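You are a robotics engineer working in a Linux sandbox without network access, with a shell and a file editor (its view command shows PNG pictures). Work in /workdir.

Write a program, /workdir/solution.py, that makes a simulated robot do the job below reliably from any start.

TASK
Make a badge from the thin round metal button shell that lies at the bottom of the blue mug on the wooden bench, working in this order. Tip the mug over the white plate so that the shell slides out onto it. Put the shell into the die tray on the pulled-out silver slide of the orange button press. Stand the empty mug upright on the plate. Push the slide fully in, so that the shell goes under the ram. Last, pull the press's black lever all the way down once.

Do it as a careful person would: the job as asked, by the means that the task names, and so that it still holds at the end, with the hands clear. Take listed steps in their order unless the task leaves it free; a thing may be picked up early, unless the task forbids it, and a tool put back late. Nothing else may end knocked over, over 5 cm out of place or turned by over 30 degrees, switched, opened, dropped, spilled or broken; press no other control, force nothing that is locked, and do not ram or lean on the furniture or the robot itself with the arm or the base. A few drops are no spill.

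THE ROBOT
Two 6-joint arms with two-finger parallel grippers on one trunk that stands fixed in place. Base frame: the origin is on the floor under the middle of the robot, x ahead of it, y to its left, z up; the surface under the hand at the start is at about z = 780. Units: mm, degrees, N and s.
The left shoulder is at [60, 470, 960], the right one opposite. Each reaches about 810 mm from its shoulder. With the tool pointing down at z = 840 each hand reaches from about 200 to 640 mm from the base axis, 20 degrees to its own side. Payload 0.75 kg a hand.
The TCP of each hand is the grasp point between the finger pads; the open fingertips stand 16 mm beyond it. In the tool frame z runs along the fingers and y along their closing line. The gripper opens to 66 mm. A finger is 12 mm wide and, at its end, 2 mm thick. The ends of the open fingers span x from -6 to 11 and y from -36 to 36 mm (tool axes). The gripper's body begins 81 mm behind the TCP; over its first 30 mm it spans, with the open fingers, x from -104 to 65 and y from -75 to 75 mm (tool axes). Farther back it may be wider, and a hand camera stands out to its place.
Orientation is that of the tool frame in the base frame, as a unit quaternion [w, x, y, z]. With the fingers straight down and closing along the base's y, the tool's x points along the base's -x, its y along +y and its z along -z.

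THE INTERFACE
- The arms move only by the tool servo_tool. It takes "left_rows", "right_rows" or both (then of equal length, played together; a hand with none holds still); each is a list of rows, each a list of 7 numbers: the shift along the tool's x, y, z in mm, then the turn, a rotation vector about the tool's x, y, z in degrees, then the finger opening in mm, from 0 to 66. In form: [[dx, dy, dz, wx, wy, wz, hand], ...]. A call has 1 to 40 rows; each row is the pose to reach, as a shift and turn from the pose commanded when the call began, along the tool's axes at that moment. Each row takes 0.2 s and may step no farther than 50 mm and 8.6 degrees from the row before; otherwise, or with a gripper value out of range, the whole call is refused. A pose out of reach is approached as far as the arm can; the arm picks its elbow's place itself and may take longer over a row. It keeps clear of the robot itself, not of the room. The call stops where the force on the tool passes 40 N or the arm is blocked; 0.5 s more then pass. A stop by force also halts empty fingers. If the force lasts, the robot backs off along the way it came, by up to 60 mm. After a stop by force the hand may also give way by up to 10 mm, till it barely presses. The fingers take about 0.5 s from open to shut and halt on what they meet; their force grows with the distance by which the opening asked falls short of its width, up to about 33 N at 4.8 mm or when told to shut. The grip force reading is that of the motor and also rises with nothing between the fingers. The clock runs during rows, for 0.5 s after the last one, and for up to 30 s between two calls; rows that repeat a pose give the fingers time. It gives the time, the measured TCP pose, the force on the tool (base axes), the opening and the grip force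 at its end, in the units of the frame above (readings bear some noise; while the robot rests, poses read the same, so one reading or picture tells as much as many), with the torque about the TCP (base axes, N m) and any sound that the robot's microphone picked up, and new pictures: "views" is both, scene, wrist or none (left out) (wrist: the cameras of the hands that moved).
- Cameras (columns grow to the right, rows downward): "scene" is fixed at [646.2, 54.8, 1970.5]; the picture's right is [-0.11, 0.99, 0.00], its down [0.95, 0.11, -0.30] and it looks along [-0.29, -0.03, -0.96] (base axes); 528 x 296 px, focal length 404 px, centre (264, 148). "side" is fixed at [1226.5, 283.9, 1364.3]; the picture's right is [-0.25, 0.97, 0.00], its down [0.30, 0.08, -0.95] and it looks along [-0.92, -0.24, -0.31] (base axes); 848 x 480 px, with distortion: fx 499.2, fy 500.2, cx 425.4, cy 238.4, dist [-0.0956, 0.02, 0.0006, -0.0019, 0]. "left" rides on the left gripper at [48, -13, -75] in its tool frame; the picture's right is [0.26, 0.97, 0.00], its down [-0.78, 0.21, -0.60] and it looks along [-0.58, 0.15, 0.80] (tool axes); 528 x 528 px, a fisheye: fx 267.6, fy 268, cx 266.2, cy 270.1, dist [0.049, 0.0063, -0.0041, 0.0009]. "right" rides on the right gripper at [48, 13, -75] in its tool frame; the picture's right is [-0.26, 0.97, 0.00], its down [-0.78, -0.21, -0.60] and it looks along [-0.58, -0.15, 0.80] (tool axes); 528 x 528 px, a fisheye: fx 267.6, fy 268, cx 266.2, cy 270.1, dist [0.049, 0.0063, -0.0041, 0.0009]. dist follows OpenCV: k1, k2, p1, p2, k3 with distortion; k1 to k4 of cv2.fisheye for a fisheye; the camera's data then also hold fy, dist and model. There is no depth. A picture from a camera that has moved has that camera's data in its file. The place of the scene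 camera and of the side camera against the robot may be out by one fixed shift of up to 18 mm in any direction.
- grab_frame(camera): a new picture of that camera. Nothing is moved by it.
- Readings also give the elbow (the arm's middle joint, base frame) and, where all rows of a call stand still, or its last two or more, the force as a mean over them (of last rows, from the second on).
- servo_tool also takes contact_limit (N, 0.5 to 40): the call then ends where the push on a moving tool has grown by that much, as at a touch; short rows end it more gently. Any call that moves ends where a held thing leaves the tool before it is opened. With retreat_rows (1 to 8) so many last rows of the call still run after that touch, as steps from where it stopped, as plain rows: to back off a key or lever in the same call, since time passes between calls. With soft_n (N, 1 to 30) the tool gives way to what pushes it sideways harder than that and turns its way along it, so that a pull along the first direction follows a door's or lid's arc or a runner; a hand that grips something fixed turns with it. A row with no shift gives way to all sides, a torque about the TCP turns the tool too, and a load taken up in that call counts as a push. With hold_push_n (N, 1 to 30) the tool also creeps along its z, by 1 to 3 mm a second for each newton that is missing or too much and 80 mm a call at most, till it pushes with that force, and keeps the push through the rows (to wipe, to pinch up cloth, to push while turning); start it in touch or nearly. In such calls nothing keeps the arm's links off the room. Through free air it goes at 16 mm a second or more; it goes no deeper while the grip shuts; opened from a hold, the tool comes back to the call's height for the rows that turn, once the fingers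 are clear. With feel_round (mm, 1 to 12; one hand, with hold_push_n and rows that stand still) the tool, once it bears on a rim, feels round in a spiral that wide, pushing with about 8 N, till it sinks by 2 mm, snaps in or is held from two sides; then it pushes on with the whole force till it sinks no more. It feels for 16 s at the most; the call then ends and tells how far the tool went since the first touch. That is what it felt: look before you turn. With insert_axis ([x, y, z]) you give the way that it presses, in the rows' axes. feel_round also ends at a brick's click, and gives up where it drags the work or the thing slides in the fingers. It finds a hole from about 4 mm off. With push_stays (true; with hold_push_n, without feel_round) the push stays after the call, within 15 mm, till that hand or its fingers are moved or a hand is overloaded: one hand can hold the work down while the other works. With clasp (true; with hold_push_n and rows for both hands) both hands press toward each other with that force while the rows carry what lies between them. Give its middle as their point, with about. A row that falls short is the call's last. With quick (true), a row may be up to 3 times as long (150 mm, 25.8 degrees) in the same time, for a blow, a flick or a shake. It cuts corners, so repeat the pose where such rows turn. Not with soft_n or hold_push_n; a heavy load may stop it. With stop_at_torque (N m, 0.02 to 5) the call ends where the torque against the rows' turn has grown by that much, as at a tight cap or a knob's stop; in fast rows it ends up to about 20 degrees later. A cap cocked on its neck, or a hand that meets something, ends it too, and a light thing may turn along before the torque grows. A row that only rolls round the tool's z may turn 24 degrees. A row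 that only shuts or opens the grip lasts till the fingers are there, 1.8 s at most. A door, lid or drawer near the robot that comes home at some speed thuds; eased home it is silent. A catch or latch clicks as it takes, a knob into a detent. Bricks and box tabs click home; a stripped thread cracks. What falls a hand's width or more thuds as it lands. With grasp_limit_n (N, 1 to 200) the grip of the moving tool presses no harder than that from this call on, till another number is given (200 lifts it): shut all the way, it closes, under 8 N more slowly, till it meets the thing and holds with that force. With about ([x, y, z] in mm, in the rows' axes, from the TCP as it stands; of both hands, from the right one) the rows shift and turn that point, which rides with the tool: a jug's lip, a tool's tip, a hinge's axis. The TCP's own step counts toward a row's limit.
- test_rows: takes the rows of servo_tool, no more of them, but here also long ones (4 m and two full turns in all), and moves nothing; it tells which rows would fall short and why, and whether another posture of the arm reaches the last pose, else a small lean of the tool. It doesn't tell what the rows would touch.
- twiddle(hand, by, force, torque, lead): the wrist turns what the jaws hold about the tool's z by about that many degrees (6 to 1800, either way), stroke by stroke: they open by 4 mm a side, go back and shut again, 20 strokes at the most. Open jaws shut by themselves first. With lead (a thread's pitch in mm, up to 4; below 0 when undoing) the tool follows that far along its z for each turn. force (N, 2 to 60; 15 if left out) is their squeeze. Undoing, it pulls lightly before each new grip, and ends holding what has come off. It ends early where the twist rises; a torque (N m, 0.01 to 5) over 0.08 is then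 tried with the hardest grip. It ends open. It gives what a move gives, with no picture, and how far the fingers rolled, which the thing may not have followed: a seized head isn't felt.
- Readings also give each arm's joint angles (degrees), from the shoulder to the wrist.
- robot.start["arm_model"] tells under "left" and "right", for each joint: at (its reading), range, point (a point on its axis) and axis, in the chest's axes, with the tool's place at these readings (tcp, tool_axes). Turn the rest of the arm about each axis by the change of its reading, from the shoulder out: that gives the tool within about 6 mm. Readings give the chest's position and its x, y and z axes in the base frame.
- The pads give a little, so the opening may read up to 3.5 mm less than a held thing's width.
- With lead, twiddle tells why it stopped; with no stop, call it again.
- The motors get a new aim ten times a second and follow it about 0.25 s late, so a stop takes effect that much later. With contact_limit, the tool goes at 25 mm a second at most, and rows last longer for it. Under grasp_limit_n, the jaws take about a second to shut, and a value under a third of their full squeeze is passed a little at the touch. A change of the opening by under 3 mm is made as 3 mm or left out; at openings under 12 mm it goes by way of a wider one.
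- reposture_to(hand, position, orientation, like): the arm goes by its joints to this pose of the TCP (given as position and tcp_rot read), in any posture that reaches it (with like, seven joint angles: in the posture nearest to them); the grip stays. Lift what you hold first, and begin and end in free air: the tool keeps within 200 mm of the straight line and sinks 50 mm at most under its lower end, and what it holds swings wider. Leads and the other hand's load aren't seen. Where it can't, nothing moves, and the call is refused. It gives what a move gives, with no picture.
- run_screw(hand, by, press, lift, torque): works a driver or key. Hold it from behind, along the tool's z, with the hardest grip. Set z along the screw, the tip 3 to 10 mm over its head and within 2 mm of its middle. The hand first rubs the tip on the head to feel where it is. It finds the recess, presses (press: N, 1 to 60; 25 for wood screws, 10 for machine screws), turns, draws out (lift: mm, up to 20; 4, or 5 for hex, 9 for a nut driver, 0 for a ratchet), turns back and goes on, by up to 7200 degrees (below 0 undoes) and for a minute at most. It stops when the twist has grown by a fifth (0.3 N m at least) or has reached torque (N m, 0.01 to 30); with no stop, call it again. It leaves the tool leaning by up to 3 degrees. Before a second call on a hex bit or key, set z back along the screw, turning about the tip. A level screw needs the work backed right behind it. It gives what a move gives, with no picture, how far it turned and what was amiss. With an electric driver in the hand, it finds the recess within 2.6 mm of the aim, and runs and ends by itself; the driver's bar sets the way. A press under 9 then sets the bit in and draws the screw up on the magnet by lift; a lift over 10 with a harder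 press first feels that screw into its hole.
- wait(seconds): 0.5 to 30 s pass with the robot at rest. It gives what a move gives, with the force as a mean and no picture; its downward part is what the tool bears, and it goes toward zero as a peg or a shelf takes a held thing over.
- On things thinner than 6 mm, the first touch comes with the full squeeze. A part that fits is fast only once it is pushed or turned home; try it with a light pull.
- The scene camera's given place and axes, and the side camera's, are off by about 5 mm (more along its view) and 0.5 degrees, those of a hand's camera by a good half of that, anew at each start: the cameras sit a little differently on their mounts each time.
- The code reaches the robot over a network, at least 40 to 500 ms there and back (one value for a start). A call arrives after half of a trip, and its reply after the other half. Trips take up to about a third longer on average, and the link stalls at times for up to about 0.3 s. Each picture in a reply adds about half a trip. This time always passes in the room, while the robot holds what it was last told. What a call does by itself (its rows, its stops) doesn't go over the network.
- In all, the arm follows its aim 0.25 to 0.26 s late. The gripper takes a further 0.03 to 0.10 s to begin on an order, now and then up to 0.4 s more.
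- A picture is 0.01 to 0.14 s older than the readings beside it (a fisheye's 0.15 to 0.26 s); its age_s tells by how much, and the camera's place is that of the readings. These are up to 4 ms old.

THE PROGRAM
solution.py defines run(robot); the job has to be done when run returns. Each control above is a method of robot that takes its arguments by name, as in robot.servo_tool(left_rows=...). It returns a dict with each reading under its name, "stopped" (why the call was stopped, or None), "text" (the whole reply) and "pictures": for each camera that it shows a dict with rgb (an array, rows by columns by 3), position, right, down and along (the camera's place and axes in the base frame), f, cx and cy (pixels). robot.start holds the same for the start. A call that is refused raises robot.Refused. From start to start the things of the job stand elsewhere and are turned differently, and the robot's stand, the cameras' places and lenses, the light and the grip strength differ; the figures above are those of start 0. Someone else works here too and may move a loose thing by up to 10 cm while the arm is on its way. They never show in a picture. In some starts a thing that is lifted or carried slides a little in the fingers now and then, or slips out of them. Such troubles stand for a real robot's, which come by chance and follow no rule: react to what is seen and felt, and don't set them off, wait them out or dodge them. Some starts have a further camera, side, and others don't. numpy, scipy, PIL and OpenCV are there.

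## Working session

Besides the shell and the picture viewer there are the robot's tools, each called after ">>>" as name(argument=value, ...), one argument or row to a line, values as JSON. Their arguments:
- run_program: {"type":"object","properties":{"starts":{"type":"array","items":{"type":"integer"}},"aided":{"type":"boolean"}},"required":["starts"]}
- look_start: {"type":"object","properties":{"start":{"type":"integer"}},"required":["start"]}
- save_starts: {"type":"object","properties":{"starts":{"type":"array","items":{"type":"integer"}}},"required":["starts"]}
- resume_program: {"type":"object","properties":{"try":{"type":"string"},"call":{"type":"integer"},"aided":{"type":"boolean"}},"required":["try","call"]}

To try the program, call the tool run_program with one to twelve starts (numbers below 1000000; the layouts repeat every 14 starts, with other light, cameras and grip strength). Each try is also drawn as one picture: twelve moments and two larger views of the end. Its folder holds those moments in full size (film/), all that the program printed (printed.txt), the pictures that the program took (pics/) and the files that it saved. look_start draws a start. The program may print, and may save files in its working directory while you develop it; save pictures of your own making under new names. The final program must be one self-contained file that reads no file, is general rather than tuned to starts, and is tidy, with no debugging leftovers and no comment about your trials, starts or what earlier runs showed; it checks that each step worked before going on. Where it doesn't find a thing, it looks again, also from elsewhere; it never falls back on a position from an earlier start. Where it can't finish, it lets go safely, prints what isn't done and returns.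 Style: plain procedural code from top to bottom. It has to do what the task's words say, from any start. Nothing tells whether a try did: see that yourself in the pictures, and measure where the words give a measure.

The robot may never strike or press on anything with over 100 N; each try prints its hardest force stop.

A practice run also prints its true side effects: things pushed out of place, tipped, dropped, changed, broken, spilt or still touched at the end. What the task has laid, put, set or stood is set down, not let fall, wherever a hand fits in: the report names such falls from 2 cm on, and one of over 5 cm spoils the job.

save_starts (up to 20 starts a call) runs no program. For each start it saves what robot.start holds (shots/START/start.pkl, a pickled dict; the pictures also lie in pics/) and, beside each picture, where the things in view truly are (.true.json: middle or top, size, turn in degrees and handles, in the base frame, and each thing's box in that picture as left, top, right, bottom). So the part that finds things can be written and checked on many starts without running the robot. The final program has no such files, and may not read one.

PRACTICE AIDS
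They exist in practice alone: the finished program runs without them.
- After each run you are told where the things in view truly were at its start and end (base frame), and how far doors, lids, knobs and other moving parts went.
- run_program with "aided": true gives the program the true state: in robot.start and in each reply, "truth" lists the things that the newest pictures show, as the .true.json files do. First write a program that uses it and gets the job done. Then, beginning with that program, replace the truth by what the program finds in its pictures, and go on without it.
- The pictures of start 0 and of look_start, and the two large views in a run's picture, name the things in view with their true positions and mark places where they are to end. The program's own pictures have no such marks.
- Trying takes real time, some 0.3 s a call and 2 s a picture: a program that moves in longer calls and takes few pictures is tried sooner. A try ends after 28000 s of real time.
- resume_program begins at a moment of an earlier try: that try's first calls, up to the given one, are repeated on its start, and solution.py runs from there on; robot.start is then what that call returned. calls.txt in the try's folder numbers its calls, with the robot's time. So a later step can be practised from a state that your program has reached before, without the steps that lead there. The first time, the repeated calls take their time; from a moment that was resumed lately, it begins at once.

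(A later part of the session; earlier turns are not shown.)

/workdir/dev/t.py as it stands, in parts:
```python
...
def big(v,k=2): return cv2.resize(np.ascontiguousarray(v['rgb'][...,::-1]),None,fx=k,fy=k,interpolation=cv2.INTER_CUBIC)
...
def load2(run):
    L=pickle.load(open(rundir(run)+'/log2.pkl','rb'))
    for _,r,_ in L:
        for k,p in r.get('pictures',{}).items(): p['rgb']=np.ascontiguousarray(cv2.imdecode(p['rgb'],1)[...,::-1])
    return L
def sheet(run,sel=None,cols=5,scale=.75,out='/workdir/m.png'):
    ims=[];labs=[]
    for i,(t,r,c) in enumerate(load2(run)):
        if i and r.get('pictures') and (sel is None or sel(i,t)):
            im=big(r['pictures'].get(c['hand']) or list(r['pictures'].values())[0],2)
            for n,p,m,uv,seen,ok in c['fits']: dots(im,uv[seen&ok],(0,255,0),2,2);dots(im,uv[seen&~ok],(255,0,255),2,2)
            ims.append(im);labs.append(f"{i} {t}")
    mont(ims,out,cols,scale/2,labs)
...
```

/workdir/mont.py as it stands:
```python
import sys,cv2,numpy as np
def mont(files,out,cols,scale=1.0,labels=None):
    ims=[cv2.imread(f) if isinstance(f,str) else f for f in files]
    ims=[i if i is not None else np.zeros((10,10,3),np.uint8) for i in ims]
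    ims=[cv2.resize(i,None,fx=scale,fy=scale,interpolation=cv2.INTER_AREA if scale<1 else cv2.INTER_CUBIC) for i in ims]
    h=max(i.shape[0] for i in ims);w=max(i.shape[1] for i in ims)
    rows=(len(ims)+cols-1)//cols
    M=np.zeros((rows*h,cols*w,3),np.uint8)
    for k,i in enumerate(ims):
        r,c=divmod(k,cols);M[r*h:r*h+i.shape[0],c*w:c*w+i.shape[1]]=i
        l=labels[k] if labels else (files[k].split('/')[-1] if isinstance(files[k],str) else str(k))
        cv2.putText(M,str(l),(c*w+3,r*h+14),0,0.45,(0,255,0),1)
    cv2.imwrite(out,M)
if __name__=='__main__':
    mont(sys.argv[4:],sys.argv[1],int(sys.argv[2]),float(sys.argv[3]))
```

```bash
cd /workdir; cat > dev/tr.sh <<'E'
# usage: tr.sh run start from to
awk -v a=$3 -v b=$4 '/^ *[0-9]+ (t[0-9]|scene)/{n=$1} n>=a&&n<=b' /workdir/runs/$1_start$2/trace.txt | sed -E 's/ \| lever -?0.0//; s/ +/ /g; s/\[ /[/g; s/ \]/]/g; s/plate \[[^|]*\| //' | cut -c1-${5:-170}
E
grep -n "take_shell\|lay_shell" runs/012_start8/trace.txt | head -1; sh dev/tr.sh 012 8 36 85
```

```text
86: 46 t78 r take_shell/move [383 -47 848] err [ 1.1 -0.5 -2.1] 1d g66.0 F[-5 -9  5] q[ 57  28 100 -28  24  42]  
 36 t57 l tip_shell_out/pour [393 -101 904] err [0.2 -0.3 0.5] 0d g8.8 F[2 -3 3] q[62 41 90 13 -27 -149] 
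 37 t58 l pour/move [393 -100 903] err [0.3 0.6 -0.9] 0d g8.8 F[1 -3 2] q[61 41 90 12 -28 -149] 
 38 t59 l measure_mug/look [393 -100 902] g8.8 F[1 -3 1] q[61 41 90 12 -27 -149] 
 TRUE mug [431, -77, 882] y-145 t134 z799 | shell [390, -46, 790] y-120 t180 z786 | slide 100.0
 fit mug s0.00 m0.66 [470.4 -63.4 905.] n[-39. 6.] yaw -136 tcp [69. -0. 50.] up [-54. -9. -16.]
 fit mug s0.00 m0.29 [468.3 -63.3 914.1] n[-38. 16.] yaw -132 tcp [70. -1. 47.] up [-50. -14. -24.]
 39 t61 l pour/move [391 -100 946] err [-0.2 -0.1 -2.4] 0d g8.8 F[0 1 -14] q[62 35 90 16 -22 -154] 
 40 t67 l tip_shell_out/pour [480 -21 894] err [-0.1 -1.4 0.4] 1d g8.3 F[0 0 3] q[47 40 94 -16 -31 20] 
 41 t68 l measure_mug/look [479 -21 893] g8.2 F[-1 0 2] q[47 40 94 -16 -31 20] 
 TRUE mug [439, -53, 887] y39 t3 z836 | shell [390, -46, 790] y-120 t180 z786 | slide 100.0
 fit mug s0.00 m0.58 [427.2 -61.4 839.1] n[-4. 0.] yaw 37 tcp [69. -1. 50.] up [-54. -12. -16.]
 fit mug s0.00 m0.58 [427.2 -61.4 839.1] n[-4. 0.] yaw 36 tcp [69. -1. 50.] up [-54. -12. -16.]
 42 t72 l carry_mug/move [472 252 886] err [0.2 -0.5 6.5] 2d g8.0 F[9 -8 -16] q[43 24 131 49 -56 -9] 
 43 t73 l carry_mug/move [474 250 885] err [1.5 -2.1 5.4] 1d g8.0 F[-9 6 4] q[43 24 131 49 -56 -6] 
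 44 t75 r travel/move [365 -127 970] err [2.8 -3.9 0.2] 1d g66.0 F[-8 -11 -4] q[49 9 98 -1 53 0] 
 45 t76 r seek/look [365 -126 970] g66.0 F[-9 -10 -3] q[49 9 98 -1 53 0] 
 TRUE mug [473, 195, 882] y91 t3 z831 | shell [390, -46, 790] y-120 t180 z786 | slide 100.0
 fit shell s0.13 m1.00 [383.1 -46.4 786.1] n[2. 3.] yaw 0
 46 t78 r take_shell/move [383 -47 848] err [1.1 -0.5 -2.1] 1d g66.0 F[-5 -9 5] q[57 28 100 -28 24 42] 
 47 t79 r take_shell/look [383 -46 848] g66.0 F[-4 -10 5] q[57 28 100 -28 24 42] 
 TRUE mug [474, 194, 882] y91 t3 z831 | shell [390, -46, 790] y-120 t180 z786 | slide 100.0
 fit shell s1.00 m1.00 [396.5 -54.9 788.5] n[1. 3.] yaw -1
 48 t80 r take_shell/move [392 -59 816] err [-1.2 -2.7 -2.6] 1d g66.0 F[1 4 5] q[55 31 102 -34 19 47] 
 49 t81 r take_shell/move [392 -57 817] err [-0.9 -0.4 -1.5] 0d g66.0 F[6 10 -4] q[55 31 102 -36 19 49] 
 50 t82 r take_shell/look [392 -57 817] g66.0 F[6 8 -4] q[55 31 102 -36 19 49] 
 TRUE mug [474, 194, 882] y91 t3 z831 | shell [390, -46, 790] y-120 t180 z786 | slide 100.0
 fit shell s1.00 m0.96 [397.1 -54.9 788.7] n[1. 3.] yaw -2
 51 t83 r take_shell/move [394 -54 815] err [0.4 3.3 2.] 0d g66.0 F[-7 -10 6] q[55 32 102 -37 18 50] 
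 52 t84 r take_shell/move [395 -59 812] err [1.6 -1.9 -0.3] 1d g66.0 F[7 10 -6] q[55 32 102 -39 19 52] 
 53 t85 r take_shell/move [393 -59 811] err [0.1 -1.8 -1.6] 0d g66.0 F[5 10 -6] q[55 32 102 -38 18 50] 
 54 t86 r take_shell/move [394 -58 812] err [0.9 -0.7 -0.5] 0d g66.0 F[1 -1 -4] q[55 32 102 -39 18 51] 
 55 t88 r take_shell/lower [395 -55 805] err [1.8 2. 6.1] 1d g66.0 F[-8 -10 11] q[55 33 102 -43 17 55] 
 56 t89 r take_shell/set_grip [397 -56 805] g54.2 F[-7 -12 10] q[55 33 102 -42 17 55] 
 57 t91 r take_shell/move [398 -57 848] err [0.7 -0.9 -1.3] 0d g54.1 F[-1 -1 -9] q[55 27 101 -30 22 41] 
 58 scene load_press
 TRUE mug [474, 194, 882] y91 t3 z830 | shell [394, -48, 834] y-120 t180 z830 | slide 100.0
 fit press s0.64 m0.77 [545.6 -293.2 806.6] n[-0. 0.] yaw 0
 59 t96 r lay_shell/move [490 -350 866] err [1.4 0.6 2.4] 0d g54.1 F[12 3 -6] q[6 14 120 56 27 -86] 
 60 t97 r measure_shell/look [490 -350 866] g54.1 F[12 3 -6] q[6 14 120 56 27 -86] 
 TRUE mug [475, 194, 881] y91 t3 z830 | shell [487, -343, 848] y-112 t178 z843 | slide 100.0
 fit shell s1.00 m0.97 [491.9 -347.8 850.9] n[-1. 1.] yaw 2 tcp [-1. -2. 15.] up [-34. 1. -46.]
 fit press s0.25 m0.33 [525.9 -303.7 809.9] n[-0. -3.] yaw 3
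 fit press s0.25 m0.33 [525.9 -303.7 809.9] n[-0. -3.] yaw 3
 61 t99 r seek/move [477 -361 941] err [-0.8 1.1 1.1] 0d g54.1 F[2 2 -10] q[4 3 118 41 36 -70] 
 62 t102 r travel/move [434 -336 972] err [1.4 -1.3 2.1] 1d g54.1 F[2 0 -10] q[20 -2 112 -1 50 1] 
 63 t102 r seek/look [434 -335 972] g54.1 F[3 0 -9] q[20 -2 112 -1 50 1] 
 TRUE mug [475, 194, 881] y91 t3 z829 | shell [433, -335, 958] y-139 t165 z945 | slide 100.0
 fit press s0.31 m0.44 [545.6 -292.9 805.2] n[-0. 0.] yaw 4
 fit press s0.35 m0.43 [545.7 -292.9 805.2] n[-0. 0.] yaw 4
 64 t105 r travel/move [401 -245 971] err [0.3 -1.7 1.4] 1d g54.1 F[-10 -8 -3] q[34 -1 111 -1 50 1] 
 65 t106 r seek/look [400 -244 971] g54.1 F[-10 -7 -3] q[34 0 110 -1 50 1] 
 TRUE mug [475, 195, 880] y91 t3 z829 | shell [399, -243, 957] y-125 t165 z944 | slide 100.0
 fit press s0.07 m0.12 [494.3 -201.9 809.5] n[-2. 1.] yaw -1
 fit press s0.31 m0.46 [552.9 -291.7 800.8] n[4. 1.] yaw 5
 66 t109 r travel/move [427 -286 970] err [-0.7 1.3 -0.] 0d g54.1 F[-9 -4 -1] q[27 0 110 0 51 0] 
 67 t110 r seek/look [427 -286 970] g54.1 F[-6 -3 1] q[27 0 110 0 50 -1] 
 TRUE mug [475, 195, 880] y91 t3 z829 | shell [425, -285, 955] y-131 t165 z942 | slide 100.0
 fit press s0.21 m0.19 [606.4 -160.7 804.2] n[-2. -5.] yaw -3
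 fit press s0.31 m0.50 [550.7 -292.3 804.7] n[0. -0.] yaw 4
 68 t112 r travel/move [406 -423 972] err [-1.1 -1.1 1.9] 1d g54.1 F[13 3 0] q[8 -11 122 0 49 0] 
 69 t113 r seek/look [406 -423 972] g54.1 F[12 3 2] q[7 -11 122 1 49 -1] 
 TRUE mug [475, 195, 880] y91 t3 z829 | shell [405, -423, 958] y-150 t165 z945 | slide 100.0
 fit press s0.12 m0.17 [579.5 -384.3 800.4] n[-3. -2.] yaw -1
 fit press s0.59 m0.70 [542.9 -285.7 801.3] n[-1. -1.] yaw 6
 CAL [544.6 -286. 803.3] n[-1. -1.] yaw 6 d[-0.8 -0. -0.6 2.1 0.5 1.]
 70 t119 r lay_shell/move [544 -290 844] err [1.3 -0.6 0.1] 0d g54.1 F[-12 -3 5] q[12 27 104 52 29 -81] 
 71 t120 r measure_shell/look [544 -289 844] g54.1 F[-10 -4 5] q[12 27 104 52 29 -81] 
 TRUE mug [475, 195, 880] y91 t3 z828 | shell [539, -283, 823] y-107 t178 z818 | slide 100.0
 fit shell s1.00 m0.98 [546.8 -287. 828.4] n[-0. -1.] yaw 7 tcp [-3. -2. 16.] up [-34. -1. -46.]
 fit press s0.39 m0.36 [557.3 -297.3 806.] n[5. -4.] yaw 10
 fit press s0.39 m0.36 [557.3 -297.3 806.] n[5. -4.] yaw 10
 72 t122 r seek/move [530 -304 930] err [-2.7 -0.5 -10.5] 1d g54.1 F[1 2 -11] q[10 16 102 38 40 -65] 
 73 t123 r seek/move [534 -303 941] err [0.6 1. 1.4] 0d g54.1 F[1 1 -8] q[10 15 101 38 40 -66] 
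 74 t126 r travel/move [434 -327 974] err [2. 2. 3.7] 1d g54.1 F[14 4 -1] q[21 -2 112 0 50 0] 
 75 t127 r seek/look [434 -327 974] g54.1 F[14 5 -1] q[21 -2 112 0 50 0] 
 TRUE mug [475, 194, 880] y91 t3 z828 | shell [431, -326, 957] y-137 t166 z944 | slide 100.0
 fit press s0.33 m0.41 [548.1 -292.6 807.4] n[-0. 0.] yaw 4
 fit press s0.33 m0.41 [548.1 -292.6 807.4] n[-0. 0.] yaw 4
 76 t130 r travel/move [400 -240 968] err [-0.2 -3.5 -1.6] 1d g54.1 F[-8 -6 -1] q[34 0 110 -1 50 0] 
 77 t130 r seek/look [400 -240 969] g54.1 F[-9 -6 -1] q[34 0 110 -1 50 0] 
 TRUE mug [475, 194, 879] y91 t3 z828 | shell [397, -239, 952] y-123 t165 z939 | slide 100.0
 fit press s0.07 m0.12 [494.5 -201.3 809.9] n[-0. -1.] yaw 3
 fit press s0.32 m0.47 [575.8 -300.9 775.3] n[6. 5.] yaw 1
 78 t133 r travel/move [429 -278 971] err [1.4 3.4 0.7] 1d g54.1 F[-12 -5 -3] q[27 1 109 1 50 0] 
 79 t134 r seek/look [429 -278 971] g54.1 F[-12 -5 -3] q[27 1 109 1 50 0] 
 TRUE mug [475, 194, 879] y91 t3 z828 | shell [426, -278, 954] y-131 t165 z941 | slide 100.0
 fit press s0.14 m0.17 [617.3 -176.9 805.] n[-3. -4.] yaw 10
 fit press s0.40 m0.54 [552.1 -292.4 807.] n[0. -0.] yaw 4
 80 t137 r travel/move [434 -413 969] err [-2.8 0.1 -0.7] 1d g54.1 F[14 4 1] q[9 -6 117 0 49 -1] 
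 81 t138 r seek/look [434 -413 969] g54.1 F[13 3 1] q[9 -6 117 0 49 -1] 
 TRUE mug [475, 194, 879] y91 t3 z828 | shell [431, -413, 952] y-149 t165 z940 | slide 100.0
 fit press s0.13 m0.13 [609.2 -376.5 794.9] n[-4. -4.] yaw 11
 fit press s0.65 m0.71 [543.2 -289.4 803.] n[2. -2.] yaw 5
 CAL [545.2 -290. 804.1] n[2. -2.] yaw 5 d[-0.5 -0.2 -0.4 1.4 -0.1 1.1]
 82 t148 r lay_shell/move [518 -323 872] err [-26.3 -29.9 33.9] 9d g54.1 F[-11 -3 3] q[9 20 107 40 35 -62] 
 83 t151 r lay_shell/move [546 -294 840] g54.1 F[-12 -3 5] q[11 28 102 50 31 -78] 
 84 t152 r lay_shell/move [547 -292 841] err [2.6 0.8 2.1] 0d g54.1 F[2 -2 4] q[11 28 102 51 31 -79] 
 85 t153 r lay_shell/move [546 -292 840] err [1.8 1.5 1.8] 0d g54.1 F[11 4 -4] q[11 28 102 51 31 -79] 
```

```bash
cd /workdir; sh dev/tr.sh 012 8 1 7; cat > dev/sh.py <<'E'
exec(open('/workdir/dev/t.py').read())
S=[int(x) for x in sys.argv[2].split(',')]
sheet(sys.argv[1],lambda i,t:i in S,cols=int(sys.argv[3]),scale=float(sys.argv[4]))
E
python dev/sh.py 12_8 2,4,6,60,63,71 3 .95
```

```text
 1 t6 r travel/move [443 -340 970] err [-1.2 1.6 -0.5] 0d g66.0 F[2 -1 7] q[19 -1 111 0 50 0] 
 2 t6 r seek/look [443 -340 969] g66.0 F[0 0 7] q[19 -1 111 0 50 0] 
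 TRUE mug [470, 198, 827] y90 t0 z780 | shell [470, 180, 790] y90 t0 z787 | slide 100.0
 fit press s0.47 m0.74 [546. -295.2 804.9] n[-1. 2.] yaw 6
 CAL [546.1 -293. 806.5] n[-0. 0.] yaw 4 d[-0.9 -0.1 -0.1 2.2 0.1 0.7]
 3 scene align_scene
 TRUE mug [470, 198, 827] y90 t0 z780 | shell [470, 180, 790] y90 t0 z787 | slide 100.0
 fit press s0.64 m0.76 [559.7 -303.7 806.6] n[-0. 0.] yaw 0
 4 t9 l travel/move [402 219 969] err [0.9 -0.9 -0.9] 0d g66.0 F[-12 9 -3] q[36 3 107 0 51 0] 
 5 t10 l seek/look [402 218 969] g66.0 F[-10 10 -2] q[36 3 107 0 51 0] 
 TRUE mug [470, 198, 827] y90 t0 z780 | shell [470, 180, 790] y90 t0 z787 | slide 100.0
 fit mug s0.84 m0.80 [472.7 175.8 783.6] n[-3. -1.] yaw 86
 CAL [466.1 176.5 780.1] n[-1. 0.] yaw 88 d[-0.7 0.5 -0.6 1.8 1.3 0.7]
 6 t13 l come_up_to_mug/travel [421 264 958] g66.0 F[11 -7 -8] q[40 3 146 30 -50 -16] 
 7 t15 l come_up_to_mug/move [383 278 875] err [-2.2 3.1 -3.3] 1d g50.0 F[2 -3 6] q[43 8 151 34 -44 -3] 
```

View /workdir/m.png

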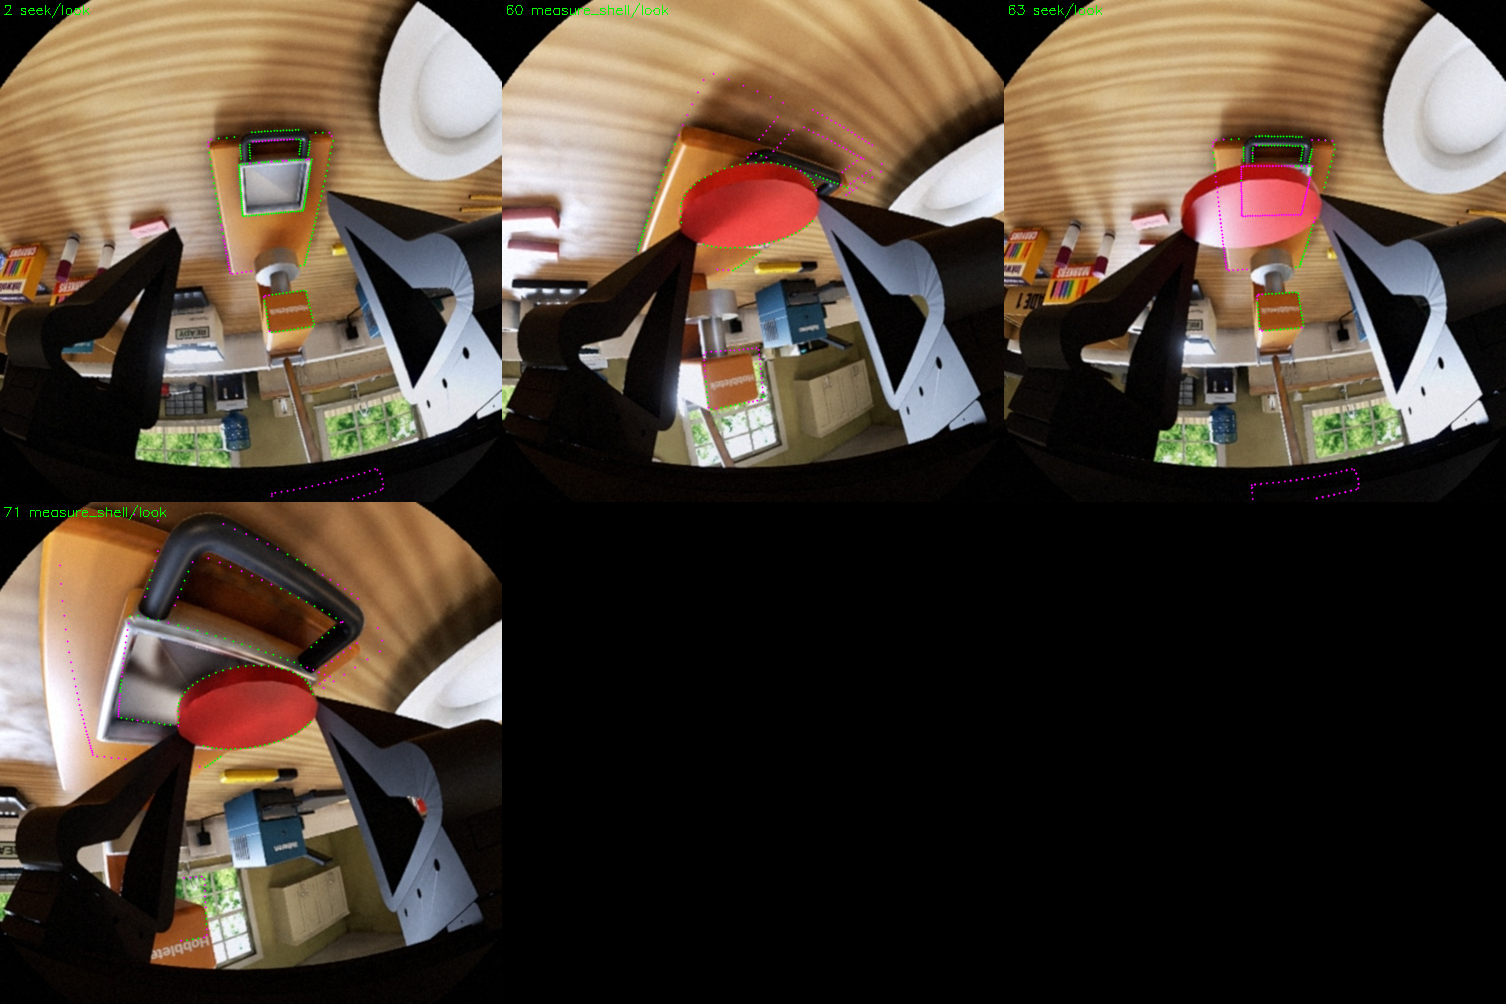

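```bash
cd /workdir; sh dev/tr.sh 012 10 44 95 150 | grep -v "lay_shell/move\|travel/move\|take_shell/move" | sed -E 's/mug \[[^|]*\| //'
```

```text
 44 t74 r take_shell/look [517 -4 849] g65.9 F[-14 -15 3] q[46 47 64 -3 35 3] 
 TRUE shell [524, -13, 790] y-51 t180 z786 | slide 100.0
 fit shell s1.00 m1.00 [524.1 -11.6 789.3] n[-0. 2.] yaw -1
 49 t79 r take_shell/look [520 -16 818] g65.9 F[6 7 -4] q[45 48 68 -1 29 0] 
 TRUE shell [524, -13, 790] y-51 t180 z786 | slide 100.0
 fit shell s0.98 m0.99 [523.3 -11.8 789.6] n[-1. 2.] yaw -2
 52 t83 r take_shell/lower [519 -13 806] err [-0.5 1.8 6.3] 1d g65.9 F[2 3 10] q[45 49 69 -2 26 0] 
 53 t84 r take_shell/set_grip [518 -11 805] g54.3 F[1 1 10] q[45 50 69 -2 26 1] 
 56 scene load_press
 TRUE shell [522, -10, 833] y-52 t180 z830 | slide 100.0
 fit press s0.74 m0.83 [650.3 -242.4 807.2] n[-0. -0.] yaw -0
 58 t92 r measure_shell/look [592 -299 869] g54.2 F[18 5 -7] q[11 30 92 38 32 -62] 
 TRUE shell [594, -294, 852] y-52 t178 z847 | slide 100.0
 fit shell s0.92 m0.68 [588.3 -298.3 856.2] n[1. 3.] yaw -0 tcp [4. -1. 13.] up [-36. 1. -44.]
 fit press s0.35 m0.46 [642.1 -249.5 807.5] n[-3. -1.] yaw 0
 fit press s0.35 m0.46 [642.1 -249.5 807.5] n[-3. -1.] yaw 0
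 59 t94 r seek/move [580 -310 941] err [0.7 1.4 1.] 1d g54.2 F[0 1 -10] q[10 21 92 32 40 -54] 
 61 t97 r seek/look [537 -284 971] g54.2 F[1 -1 -10] q[21 19 84 0 58 -1] 
 TRUE shell [538, -285, 954] y-78 t163 z942 | slide 100.0
 fit press s0.27 m0.26 [658.2 -240.9 807.6] n[4. 0.] yaw 4
 fit press s0.32 m0.26 [657.4 -240.9 807.8] n[3. 0.] yaw 4
 63 t101 r seek/look [506 -191 973] g54.2 F[-15 -10 -5] q[32 21 80 0 59 0] 
 TRUE shell [507, -193, 958] y-68 t164 z946 | slide 100.0
 fit press s0.02 m0.10 [595.1 -147.3 817.1] n[-4. -2.] yaw -3
 fit press s0.30 m0.38 [654.5 -242.6 794.6] n[9. 3.] yaw 0
 65 t104 r seek/look [532 -233 972] g54.2 F[-15 -7 -5] q[26 21 80 1 58 0] 
 TRUE shell [533, -235, 956] y-73 t164 z944 | slide 100.0
 fit press s0.18 m0.14 [717.2 -132.3 803.] n[-4. -2.] yaw 5
 fit press s0.39 m0.50 [652.8 -241. 806.7] n[-1. -0.] yaw 3
 67 t107 r seek/look [513 -384 972] g54.2 F[19 4 0] q[11 9 98 0 53 0] 
 TRUE shell [513, -385, 955] y-89 t164 z943 | slide 100.0
 fit press s0.14 m0.19 [689.9 -329.4 789.6] n[-9. -3.] yaw -2
 fit press s0.47 m0.61 [643.7 -240.8 805.1] n[4. -2.] yaw 3
 CAL [646.8 -239.8 805.9] n[3. -1.] yaw 4 d[0.1 0.3 -0. -0.2 -0.1 -0.2]
 70 t115 r measure_shell/look [654 -241 844] g54.2 F[-16 -3 4] q[14 47 67 36 40 -57] 
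 TRUE shell [654, -235, 828] y-49 t171 z820 | slide 100.0
 fit shell s0.69 m0.57 [656.3 -238.4 828.3] n[3. -6.] yaw 5 tcp [-3. -1. 16.] up [-34. -4. -46.]
 fit press s0.42 m0.44 [653.3 -252.7 803.1] n[4. 4.] yaw 3
 fit press s0.42 m0.44 [653.3 -252.7 803.1] n[4. 4.] yaw 3
 71 t117 r seek/move [642 -257 928] err [-0.3 -0.7 -11.7] 1d g54.2 F[-1 0 -10] q[13 38 67 31 49 -50] 
 72 t118 r seek/move [643 -257 940] err [0.2 -0.8 0.2] 1d g54.2 F[1 0 -9] q[13 37 66 30 50 -49] 
 74 t121 r seek/look [537 -281 978] g54.2 F[19 7 0] q[21 18 85 1 56 -1] 
 TRUE shell [536, -283, 962] y-79 t164 z949 | slide 100.0
 fit press s0.31 m0.28 [659.8 -239.6 811.2] n[4. 0.] yaw 6
 fit press s0.31 m0.28 [659.8 -239.6 811.2] n[4. 0.] yaw 6
 76 t125 r seek/look [499 -189 969] g54.2 F[-16 -10 -4] q[33 21 81 0 58 0] 
 TRUE shell [498, -193, 953] y-69 t162 z940 | slide 100.0
 fit press s0.03 m0.10 [588.1 -153.4 787.5] n[2. 2.] yaw 3
 fit press s0.29 m0.24 [649.8 -250.6 788.2] n[-2. -2.] yaw 10
 78 t128 r seek/look [529 -232 969] g54.2 F[-18 -6 -5] q[27 21 81 1 58 -1] 
 TRUE shell [528, -236, 953] y-74 t162 z940 | slide 100.0
 fit press s0.11 m0.16 [690.4 -132.1 799.1] n[0. -5.] yaw 8
 fit press s0.35 m0.48 [658.5 -237.9 809.2] n[-2. -0.] yaw 4
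 80 t132 r seek/look [538 -374 970] g54.0 F[17 4 -1] q[11 14 91 0 55 0] 
 TRUE shell [538, -375, 955] y-92 t162 z941 | slide 100.0
 fit press s0.12 m0.17 [724.4 -328.7 797.5] n[-3. -2.] yaw 4
 fit press s0.55 m0.65 [647.6 -238.7 802.4] n[5. -1.] yaw 8
 CAL [650.7 -237.6 803.8] n[4. -1.] yaw 9 d[0.2 0. 0.6 -0.6 -1.6 -0.9]
 86 t151 r lay_shell/lower [653 -242 831] err [3.1 -1.9 11.7] 1d g54.0 F[-20 -6 12] q[14 50 62 34 46 -58] 
 93 t158 r measure_shell/look [651 -241 845] g54.0 F[2 1 -8] q[14 49 60 32 49 -56] 
 TRUE shell [649, -235, 831] y-46 t163 z817 | slide 98.6
 fit shell s0.69 m0.69 [653.4 -236.4 830.7] n[1. -14.] yaw 9 tcp [-3. -1. 15.] up [-23. -6. -52.]
 fit press s0.50 m0.48 [657.6 -252.1 803.2] n[3. 5.] yaw 4
 fit press s0.50 m0.47 [657.9 -252. 801.7] n[2. 3.] yaw 1
 94 t160 r seek/move [643 -253 941] err [1.4 2.5 1.5] 1d g53.9 F[-6 0 -11] q[13 41 58 29 59 -51] 
```

```bash
cd /workdir; sh dev/tr.sh 012 4 1 110 150 | grep  -v " r [a-z]\|fit press\|fit shell\|pour/move\|INTRAY" | sed -E 's/shell \[[^|]*\| //;s/\| slide.*//' | awk '!/TRUE/||!s[$0]++' | head -120
```

```text
 TRUE mug [520, 298, 827] y90 t0 z780 
 CAL [599.3 -196.4 806.9] n[0. 0.] yaw 2 d[0.4 -0.3 0.3 -0.9 -0.7 -0.3]
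 3 scene align_scene
 4 t11 l travel/move [440 298 970] err [0.3 -0.6 0.1] 0d g65.9 F[2 0 7] q[24 1 108 0 51 0] 
 5 t12 l seek/look [439 298 969] g65.9 F[1 0 6] q[24 1 108 0 50 0] 
 fit mug s0.79 m0.78 [518.5 270.3 782.6] n[-0. 4.] yaw 92
 CAL [516.6 277.3 780.1] n[-0. 1.] yaw 89 d[1.2 0.4 -0.5 -3. 1.2 -1.1]
 6 t15 l come_up_to_mug/travel [469 363 963] g65.9 F[9 -4 0] q[13 2 146 -5 -47 3] 
 7 t16 l come_up_to_mug/move [428 376 873] err [-6.1 1.5 -4.9] 1d g49.9 F[4 -2 7] q[12 8 152 -6 -41 13] 
 8 t18 l come_up_to_mug/move [431 376 876] err [-3.2 0.9 -2.] 0d g49.9 F[-9 4 8] q[12 8 151 -6 -41 13] 
 9 t18 l come_up_to_mug/look [432 376 877] g49.9 F[-8 2 7] q[12 8 151 -6 -41 13] 
 fit mug s0.94 m0.89 [521.4 292.3 778.3] n[-0. -3.] yaw 91
 CAL [519.9 286.7 780.2] n[0. -1.] yaw 91 d[1.4 0.4 -0.4 -3.6 1.1 1.5]
 10 t20 l come_up_to_mug/move [470 370 863] err [0.5 -0.4 0.6] 0d g49.9 F[-11 4 5] q[14 15 143 0 -39 9] 
 11 t21 l come_up_to_mug/look [470 370 863] g49.9 F[-11 3 4] q[14 15 143 0 -39 9] 
 fit mug s0.97 m0.91 [519.9 286.9 780.] n[-0. -1.] yaw 90
 CAL [519.9 285.8 780.2] n[-0. -1.] yaw 90 d[1.5 0.5 -0.5 -3.7 1.2 2.]
 12 t22 l take_mug/move [498 363 844] err [-0.7 -0. -2.3] 0d g26.1 F[-11 0 7] q[13 21 137 -2 -40 11] 
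 13 t23 l take_mug/move [500 364 845] err [1.5 1.6 -1.6] 0d g26.1 F[-1 1 -9] q[13 21 137 -2 -40 10] 
 14 t24 l take_mug/move [500 362 847] err [1.3 -0.5 0.4] 0d g26.1 F[14 -2 -10] q[13 21 137 -1 -40 10] 
 15 t27 l tip_shell_out/take_mug [521 357 834] err [-0.2 0.1 0.6] 0d g26.1 F[-12 4 6] q[13 26 132 -1 -39 10] 
 16 t28 l take_mug/set_grip [522 356 834] g9.8 F[-11 1 2] q[13 26 132 -2 -39 10] 
 17 t30 l take_mug/move [520 356 857] err [-2. 0. -5.2] 1d g9.0 F[10 0 -16] q[13 20 132 -2 -33 10] 
 18 t31 l measure_mug/look [519 356 857] g9.0 F[10 -1 -16] q[13 20 132 -2 -33 10] 
 TRUE mug [511, 301, 850] y81 t6 z798 
 fit mug s0.00 m0.79 [505.9 289.3 802.6] n[3. -2.] yaw 84 tcp [70. -3. 52.] up [-51. -9. -25.]
 fit mug s0.00 m0.79 [505.8 289.4 802.6] n[3. -2.] yaw 83 tcp [70. -3. 52.] up [-51. -9. -25.]
 19 scene take_mug/align_scene
 TRUE mug [511, 300, 850] y81 t6 z798 
 fit mug s0.60 m0.59 [508.5 266.7 802.7] n[3. -2.] yaw 81
 20 scene bring_over_plate/find_plate
 fit plate s1.00 m1.00 [458.6 43. 780.8] n[0. 0.] yaw 0
 21 t33 l carry_mug/move [518 356 887] err [-1.4 -0.5 -0.8] 0d g9.0 F[-1 1 -16] q[14 15 132 -2 -27 10] 
 22 t37 l carry_mug/move [476 112 882] err [0.1 0.8 -5.7] 1d g9.0 F[-10 11 3] q[50 27 112 54 -32 -26] 
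 23 t38 l measure_mug/look [476 111 882] g9.0 F[-9 11 3] q[50 27 112 54 -32 -26] 
 TRUE mug [462, 55, 879] y75 t4 z828 
 fit mug s0.00 m0.72 [454.8 46.2 829.9] n[3. -2.] yaw 75 tcp [70. -1. 51.] up [-52. -10. -22.]
 fit mug s0.00 m0.75 [454.6 46.3 830.] n[3. -2.] yaw 74 tcp [70. -1. 51.] up [-52. -10. -22.]
 24 scene bring_over_plate/find_plate
 fit plate s0.91 m0.92 [459.1 41.9 780.6] n[0. 0.] yaw 0
 26 t46 l tip_shell_out/pour [530 62 952] err [-0.9 -0.7 -2.1] 1d g8.2 F[3 -2 4] q[38 29 100 -20 -26 -58] 
 28 t48 l measure_mug/look [530 65 950] g8.2 F[15 -11 -12] q[38 29 101 -19 -27 -60] 
 TRUE mug [522, 70, 901] y-21 t80 z828 
 fit mug s0.00 m0.62 [553. 105.9 878.8] n[-49. -30.] yaw -39 tcp [69. 1. 50.] up [-55. -11. -13.]
 fit mug s0.00 m0.62 [553.3 105.6 878.5] n[-49. -29.] yaw -38 tcp [69. 1. 50.] up [-55. -11. -13.]
 29 t50 l tip_shell_out/pour [504 33 937] err [-0.6 -0.4 0.2] 0d g8.2 F[2 0 3] q[43 31 101 -8 -28 -87] 
 31 t54 l tip_shell_out/pour [474 10 921] err [0.2 0.7 1.] 0d g8.2 F[4 -2 4] q[49 33 102 4 -31 -117] 
 33 t58 l tip_shell_out/pour [437 -10 902] err [-0.1 -0.5 -0.4] 0d g8.2 F[4 -3 4] q[54 34 104 12 -35 -147] 
 35 t60 l measure_mug/look [437 -10 901] g8.2 F[3 -5 3] q[54 34 104 13 -35 -148] 
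 TRUE mug [469, 17, 880] y-132 t137 z798 
 fit mug s0.00 m0.62 [503.1 44.1 908.6] n[-34. -5.] yaw -127 tcp [70. -1. 50.] up [-56. -11. -8.]
 fit mug s0.00 m0.48 [495.9 50.9 915.] n[-35. -2.] yaw -117 tcp [70. -0. 49.] up [-55. -12. -10.]
 37 t67 l tip_shell_out/pour [510 91 895] err [1.1 0.1 1.2] 1d g8.2 F[5 -2 3] q[37 33 109 -16 -39 20] 
 38 t68 l measure_mug/look [509 91 895] g8.2 F[5 -2 4] q[37 33 109 -16 -39 20] 
 TRUE mug [472, 48, 891] y46 t2 z841 
 fit mug s0.00 m0.71 [449.3 50.1 844.4] n[6. -4.] yaw 42 tcp [71. -4. 53.] up [-56. -9. -7.]
 fit mug s0.00 m0.46 [457.8 47.1 843.7] n[-0. -3.] yaw 41 tcp [69. 0. 49.] up [-55. -12. -12.]
 39 t72 l carry_mug/move [509 356 885] err [1.5 0.7 2.1] 1d g7.8 F[-10 6 5] q[32 30 130 51 -70 -7] 
 TRUE mug [523, 298, 879] y104 t3 z829 
 TRUE mug [524, 297, 879] y104 t3 z829 
 TRUE mug [525, 298, 879] y104 t3 z829 
 57 scene load_press
 TRUE mug [525, 298, 878] y104 t3 z829 
 TRUE mug [525, 298, 878] y104 t3 z828 
 TRUE mug [525, 298, 877] y104 t3 z828 
 CAL [596.9 -195.7 808.5] n[1. 1.] yaw 2 d[0.3 -0.3 0.6 -0.7 -1.2 -0.2]
 TRUE mug [525, 298, 877] y104 t3 z827 
 CAL [603.8 -202.1 807.5] n[-1. -1.] yaw -0 d[0.6 -0.1 0.4 -1.5 -0.9 1.9]
 TRUE mug [525, 298, 876] y104 t3 z827 
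 CAL [605.6 -201.5 806.7] n[-1. -0.] yaw -1 d[0.7 -0.2 0.3 -1.9 -0.7 3.]
 82 t142 l stand_mug/set_grip [511 357 883] g7.8 F[-1 0 -2] q[32 31 129 51 -70 -7] 
 83 scene bring_over_plate/find_plate
 fit plate s1.00 m1.00 [458.7 43.1 780.8] n[0. 0.] yaw 0
 84 t146 l carry_mug/move [476 111 885] err [-1.2 -0.6 -3.5] 1d g7.8 F[-9 12 4] q[55 37 110 53 -61 -17] 
 85 t147 l measure_mug/look [476 111 885] g7.8 F[-8 11 4] q[55 37 110 52 -61 -17] 
 TRUE mug [464, 52, 881] y78 t2 z831 
 fit mug s0.00 m0.65 [448.4 44.6 831.7] n[3. -1.] yaw 74 tcp [71. -4. 54.] up [-56. -9. -4.]
 fit mug s0.00 m0.63 [448.5 44.7 831.6] n[3. -1.] yaw 74 tcp [71. -4. 53.] up [-56. -9. -4.]
 86 scene bring_over_plate/find_plate
 fit plate s0.89 m0.90 [459.5 42.1 780.6] n[0. 0.] yaw 0
 87 t150 l set_mug_down/move [479 112 858] err [0.7 0.9 0.4] 1d g7.8 F[-8 11 6] q[57 45 106 56 -68 -15] 
 88 t152 l set_mug_down/lower [481 109 847] err [2.4 -2.1 10.9] 2d g7.8 F[-1 4 10] q[57 47 104 55 -69 -12] 
 89 t153 l set_mug_down/relax [481 109 847] g7.8 F[4 -5 -7] q[57 47 104 54 -69 -12] 
 90 t154 l set_mug_down/release_mug [481 111 849] err [-0.5 -1.8 3.1] 1d g25.7 F[7 -11 -15] q[56 47 105 54 -69 -10] 
 91 t157 l set_mug_down/release_mug [454 115 856] err [2.9 -1.3 8.9] 2d g25.7 F[10 -11 -11] q[59 44 110 56 -72 -8] 
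 92 t159 l release_mug/move [418 117 858] err [1.4 -3.1 8.9] 2d g49.5 F[6 -8 -12] q[64 43 114 60 -76 -7] 
 93 t160 l release_mug/move [417 120 853] err [0.3 -0.8 4.4] 1d g49.5 F[2 -4 3] q[64 43 115 60 -76 -8] 
 94 t160 l set_mug_down/look [417 120 853] g49.5 F[2 -2 4] q[64 43 115 60 -75 -8] 
 TRUE mug [435, 59, 837] y122 t4 z785 
 fit mug s0.37 m0.29 [446.4 54.6 795.5] n[1. -5.] yaw 73
 fit mug s0.41 m0.34 [446.6 54.4 795.7] n[0. -4.] yaw 64
 95 t163 l set_mug_down/move [396 124 947] err [-1.2 1.6 -3.4] 1d g49.5 F[6 -13 -14] q[66 22 120 72 -63 -38] 
 96 t166 l seek/travel [356 128 947] g49.5 F[0 0 -10] q[49 10 100 0 52 0] ['heard: thud, thud']
 97 t167 l seek/look [357 129 949] g65.5 F[1 -2 -9] q[49 10 100 0 52 0] 
 TRUE mug [-52, -392, 31] y-83 t89 z-31 
 fit mug s0.12 m0.10 [419.1 48.9 783.7] n[0. -12.] yaw -0
 fit mug s0.35 m0.30 [500.6 -97.1 775.4] n[4. -3.] yaw -8
 98 t169 l travel/move [288 227 978] err [0.1 1.5 7.7] 1d g65.5 F[10 -12 0] q[47 -15 125 0 49 -1] 
 99 t170 l seek/look [287 227 978] g65.5 F[9 -12 0] q[47 -15 125 0 49 0] 
 fit mug s0.21 m0.18 [330.2 158. 781.] n[0. 1.] yaw -0
 fit mug s0.37 m0.39 [190.4 217. 756.8] n[-1. -6.] yaw -101
100 t172 l travel/move [413 213 970] err [-2.6 1. -0.2] 0d g65.5 F[-13 8 -4] q[36 5 104 0 51 0] 
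101 t173 l seek/look [414 213 970] g65.5 F[-12 8 -4] q[36 5 104 0 51 0] 
 fit mug s0.10 m0.00 [466.7 139.5 780.] n[0. 0.] yaw 0
 fit mug s0.30 m0.28 [366.5 64.1 768.1] n[-1. 8.] yaw 92
102 t176 l travel/move [433 27 967] err [2.6 -0.9 -2.9] 1d g65.5 F[-16 18 -6] q[50 33 62 0 65 0] 
103 t177 l seek/look [433 27 967] g65.5 F[-15 18 -6] q[50 33 62 0 65 0] 
 fit mug s0.05 m0.00 [478.7 -18.5 780.] n[0. 0.] yaw 0
 fit mug s0.30 m0.20 [494.6 -157.8 792.] n[-2. -0.] yaw 82
104 t179 l travel/move [305 36 960] err [0.5 -2.2 -9.7] 1d g65.5 F[12 -17 2] q[61 17 89 0 55 1] 
105 t180 l seek/look [305 36 960] g65.5 F[11 -16 2] q[61 17 89 0 55 1] 
 fit mug s0.10 m0.15 [368.6 -5.6 781.6] n[1. 2.] yaw 0
 fit mug s0.50 m0.56 [214.4 75.5 764.5] n[2. 3.] yaw -100
106 scene stand_mug/take_mug
 fit mug s0.52 m0.50 [604.2 -189.9 780.] n[0. 0.] yaw -95
107 t184 l travel/move [488 -54 969] err [-1.5 -2.8 -1.1] 0d g65.5 F[-19 23 -5] q[51 43 50 0 46 0] 
108 t184 l seek/look [488 -54 969] g65.5 F[-19 20 -4] q[51 43 50 0 46 0] 
 fit mug s0.13 m0.20 [577. -179.7 779.7] n[6. 4.] yaw -94
 fit mug s0.39 m0.34 [772.5 -252.6 778.] n[4. -7.] yaw -77
109 t186 l travel/move [477 -21 966] err [0.9 0.4 -4.] 0d g65.5 F[-3 1 -9] q[50 42 48 0 60 0] 
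```

```bash
cd /workdir; ls runs/012_start4/film; python dev/sh.py 12_4 18,23,28,38,85,94 3 .9
```

```text
00_0s.png
01_20s.png
02_31s.png
03_51s.png
04_75s.png
05_96s.png
06_114s.png
07_142s.png
08_166s.png
09_195s.png
10_220s.png
11_242s.png
```

View /workdir/m.png

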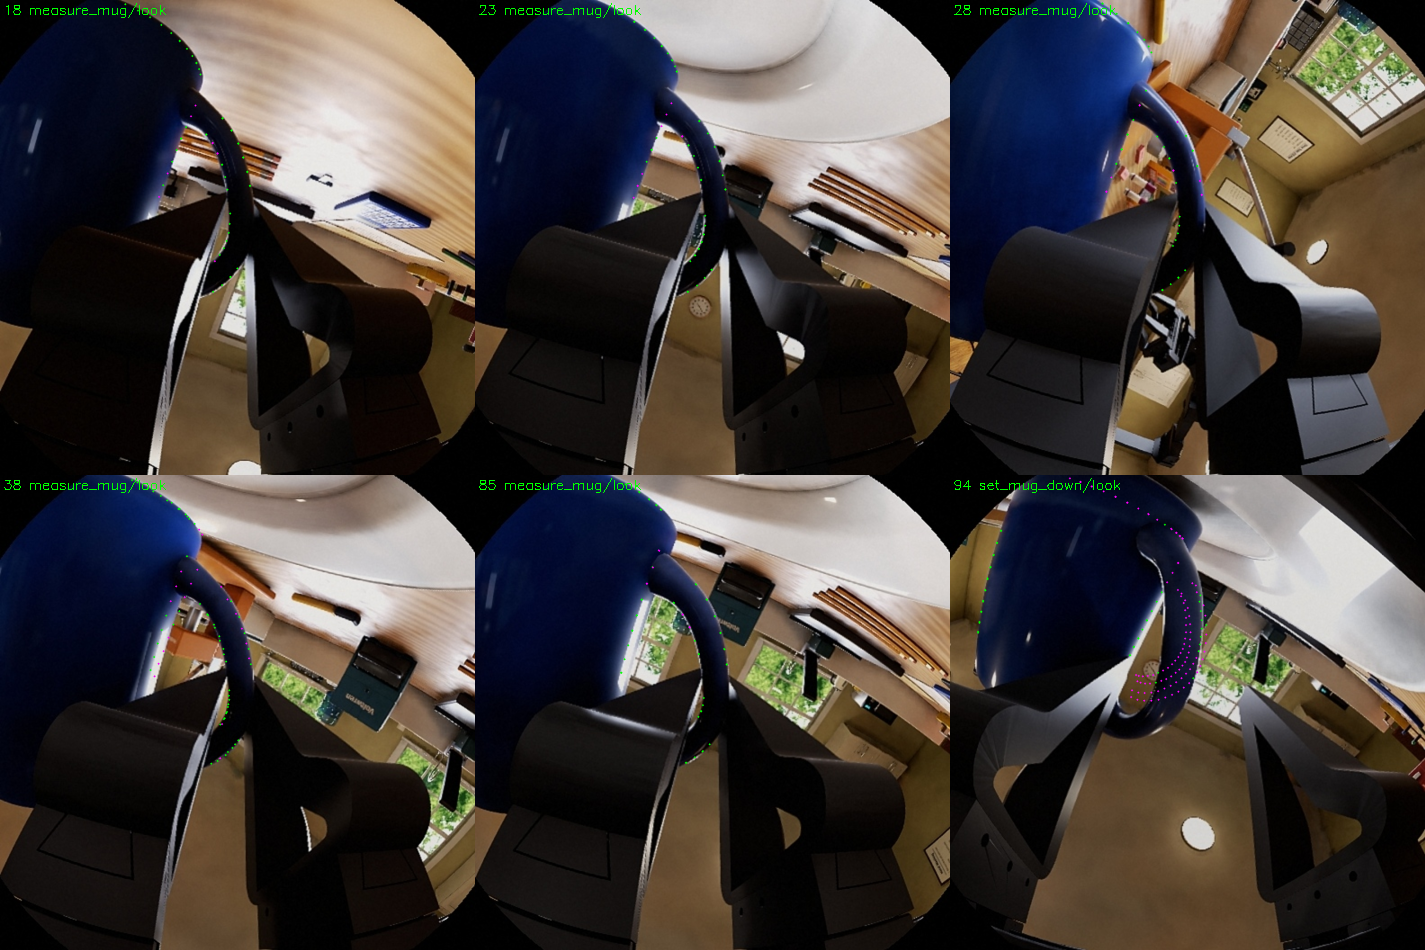

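```bash
cd /workdir; cat > dev/g5.py <<'E'
exec(open('/workdir/dev/t.py').read())
ims=[];labs=[]
for run in ('12_4','12_7','12_8','12_9','12_10','12_12'):
    L=load2(run); I=[i for i,(t,r,c) in enumerate(L) if t=='measure_shell/look']
    i=I[1]; ims.append(big(L[i][1]['pictures']['right'],1)[0:330,30:430]);labs.append(f'{run} {i}')
    I=[i for i,(t,r,c) in enumerate(L) if t=='load_press/look']
    if I: i=I[0]; ims.append(big(L[i][1]['pictures']['right'],1)[100:430,60:460]);labs.append(f'{run} {i}')
mont(ims,'/workdir/m.png',4,1,labs)
E
python dev/g5.py; for s in 4 7 9 12; do echo == $s; grep "fit press\|fit <l\|fit loaded\|INTRAY\|stopped" runs/012_start$s/trace.txt | sed -E 's/ +/ /g' | cut -c1-130 | head -12; done
```

```text
== 4
 fit press s0.66 m0.81 [ 599.8 -216.6 807.1] n[-0. -0.] yaw 0
 fit press s0.55 m0.74 [ 597.1 -197.4 804.3] n[ 1. -1.] yaw 1
 fit press s0.61 m0.81 [ 599.7 -216.6 806.9] n[-0. -0.] yaw 0
 fit press s0.59 m0.80 [ 599.2 -196.6 806.9] n[-0. -0.] yaw 1
 fit press s0.29 m0.48 [ 591.6 -202.7 812.9] n[ 1. -1.] yaw 1
 fit press s0.29 m0.48 [ 591.6 -202.7 812.9] n[ 1. -1.] yaw 1
 fit press s0.34 m0.25 [ 597.5 -189.5 796.8] n[-4. -4.] yaw 2
 fit press s0.34 m0.25 [ 597.5 -189.5 796.8] n[-4. -4.] yaw 2
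 fit press s0.02 m0.11 [510.4 -93.2 799.2] n[ 5. -4.] yaw -2
 fit press s0.26 m0.49 [ 626.9 -202.7 772.9] n[11. 6.] yaw -1
 fit press s0.07 m0.19 [663.8 -78.6 808.2] n[5. 4.] yaw -13
 fit press s0.30 m0.31 [ 598.6 -195.9 807.6] n[ 1. -0.] yaw 2
== 7
 fit press s0.77 m0.85 [ 619.6 -187.4 807.2] n[-0. -0.] yaw -0
 fit press s0.31 m0.76 [ 596.8 -199.9 804. ] n[1. 1.] yaw 2
 fit press s0.64 m0.73 [ 620. -186.9 806.9] n[-0. -1.] yaw 1
 fit press s0.75 m0.85 [ 598.7 -198.2 806.9] n[-0. -1.] yaw 0
 fit press s0.38 m0.55 [ 606.1 -198. 809.2] n[-2. -3.] yaw 3
 fit press s0.69 m0.72 [ 602.1 -203. 807.8] n[-1. 1.] yaw 0
 fit press s0.70 m0.85 [ 601.9 -202.1 806.4] n[-1. 1.] yaw -1
 INTRAY [0.2 1.5 4.9] tilt 3.1
 fit <l s0.73 m0.76 [ 601.9 -201.7 805.7] n[-0. 1.] yaw -1
 fit <l s0.42 m0.69 [ 603.2 -199.6 807.1] n[-1. -2.] yaw 1
 94 t177 r push_slide [ 626 -197 815] err [-17.5 -0.4 -2.7] 1d g0.0 F[1 0 2] q[ 30 49 65 -21 40 -48] stopped in row 26 (right hand
 95 t178 r push_slide [ 626 -197 816] err [-17.8 -0.4 -2.6] 1d g0.0 F[-1 1 1] q[ 30 49 65 -21 40 -48] stopped in row 3 (right hand
== 9
 fit press s0.71 m0.80 [ 545.1 -239.4 807.3] n[-0. -0.] yaw -0
 fit press s0.49 m0.86 [ 553.6 -253.8 810. ] n[ 0. -3.] yaw -6
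 fit press s0.68 m0.81 [ 545.3 -239.3 807.5] n[-1. -0.] yaw 0
 fit press s0.68 m0.79 [ 551.5 -255.5 807.5] n[-1. -0.] yaw 0
 fit press s0.35 m0.82 [ 547.8 -250.6 806.3] n[ 1. -1.] yaw -2
 fit press s0.69 m0.71 [ 547.5 -249.9 807.7] n[-0. -0.] yaw -1
 fit press s0.52 m0.88 [ 548.5 -250.9 806.5] n[-0. -0.] yaw -2
 INTRAY [2.4 2.1 3.3] tilt 3.0
 fit <l s0.47 m0.75 [ 548.8 -248.6 807.5] n[-1. -0.] yaw -1
 fit <l s0.35 m0.65 [ 548.2 -248.1 807.2] n[-0. -2.] yaw 1
 90 t167 r push_slide [ 573 -245 814] err [-16.2 -0.5 -4. ] 2d g0.0 F[0 2 3] q[ 28 37 89 -26 30 -41] stopped in row 35 (right hand
 91 t169 r push_slide [ 573 -245 814] err [-16.2 -0.5 -4.2] 2d g0.0 F[1 1 4] q[ 28 37 89 -25 30 -43] stopped in row 5 (right hand)
== 12
 fit press s0.72 m0.90 [ 633.8 -247.5 807.2] n[-0. -0.] yaw 0
 fit press s0.35 m0.50 [ 640.4 -254.5 808.9] n[-0. 3.] yaw -0
 fit press s0.48 m0.80 [ 657.5 -254. 809.1] n[-3. 4.] yaw 1
 fit press s0.69 m0.91 [ 634.5 -247.7 807. ] n[-1. 0.] yaw 0
 fit press s0.70 m0.90 [ 654.4 -254.1 807. ] n[-1. 0.] yaw 0
 fit press s0.35 m0.83 [ 651.2 -249.1 805.3] n[0. 0.] yaw -3
 fit press s0.66 m0.74 [ 649.3 -247.6 806.3] n[-0. -0.] yaw -2
 fit press s0.40 m0.75 [ 650.2 -248.9 806.4] n[0. 0.] yaw -2
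 INTRAY [0.9 2.3 4.5] tilt 4.5
 fit <l s0.34 m0.64 [ 651.9 -250.1 810. ] n[-1. -0.] yaw -3
 fit <l s0.30 m0.60 [ 649.3 -250.6 808.9] n[-0. -1.] yaw -1
 91 t177 r push_slide [ 674 -249 816] err [-15.7 -0.9 -3.3] 1d g0.0 F[10 5 3] q[ 23 54 54 -16 45 -57] stopped in row 28 (right han
```

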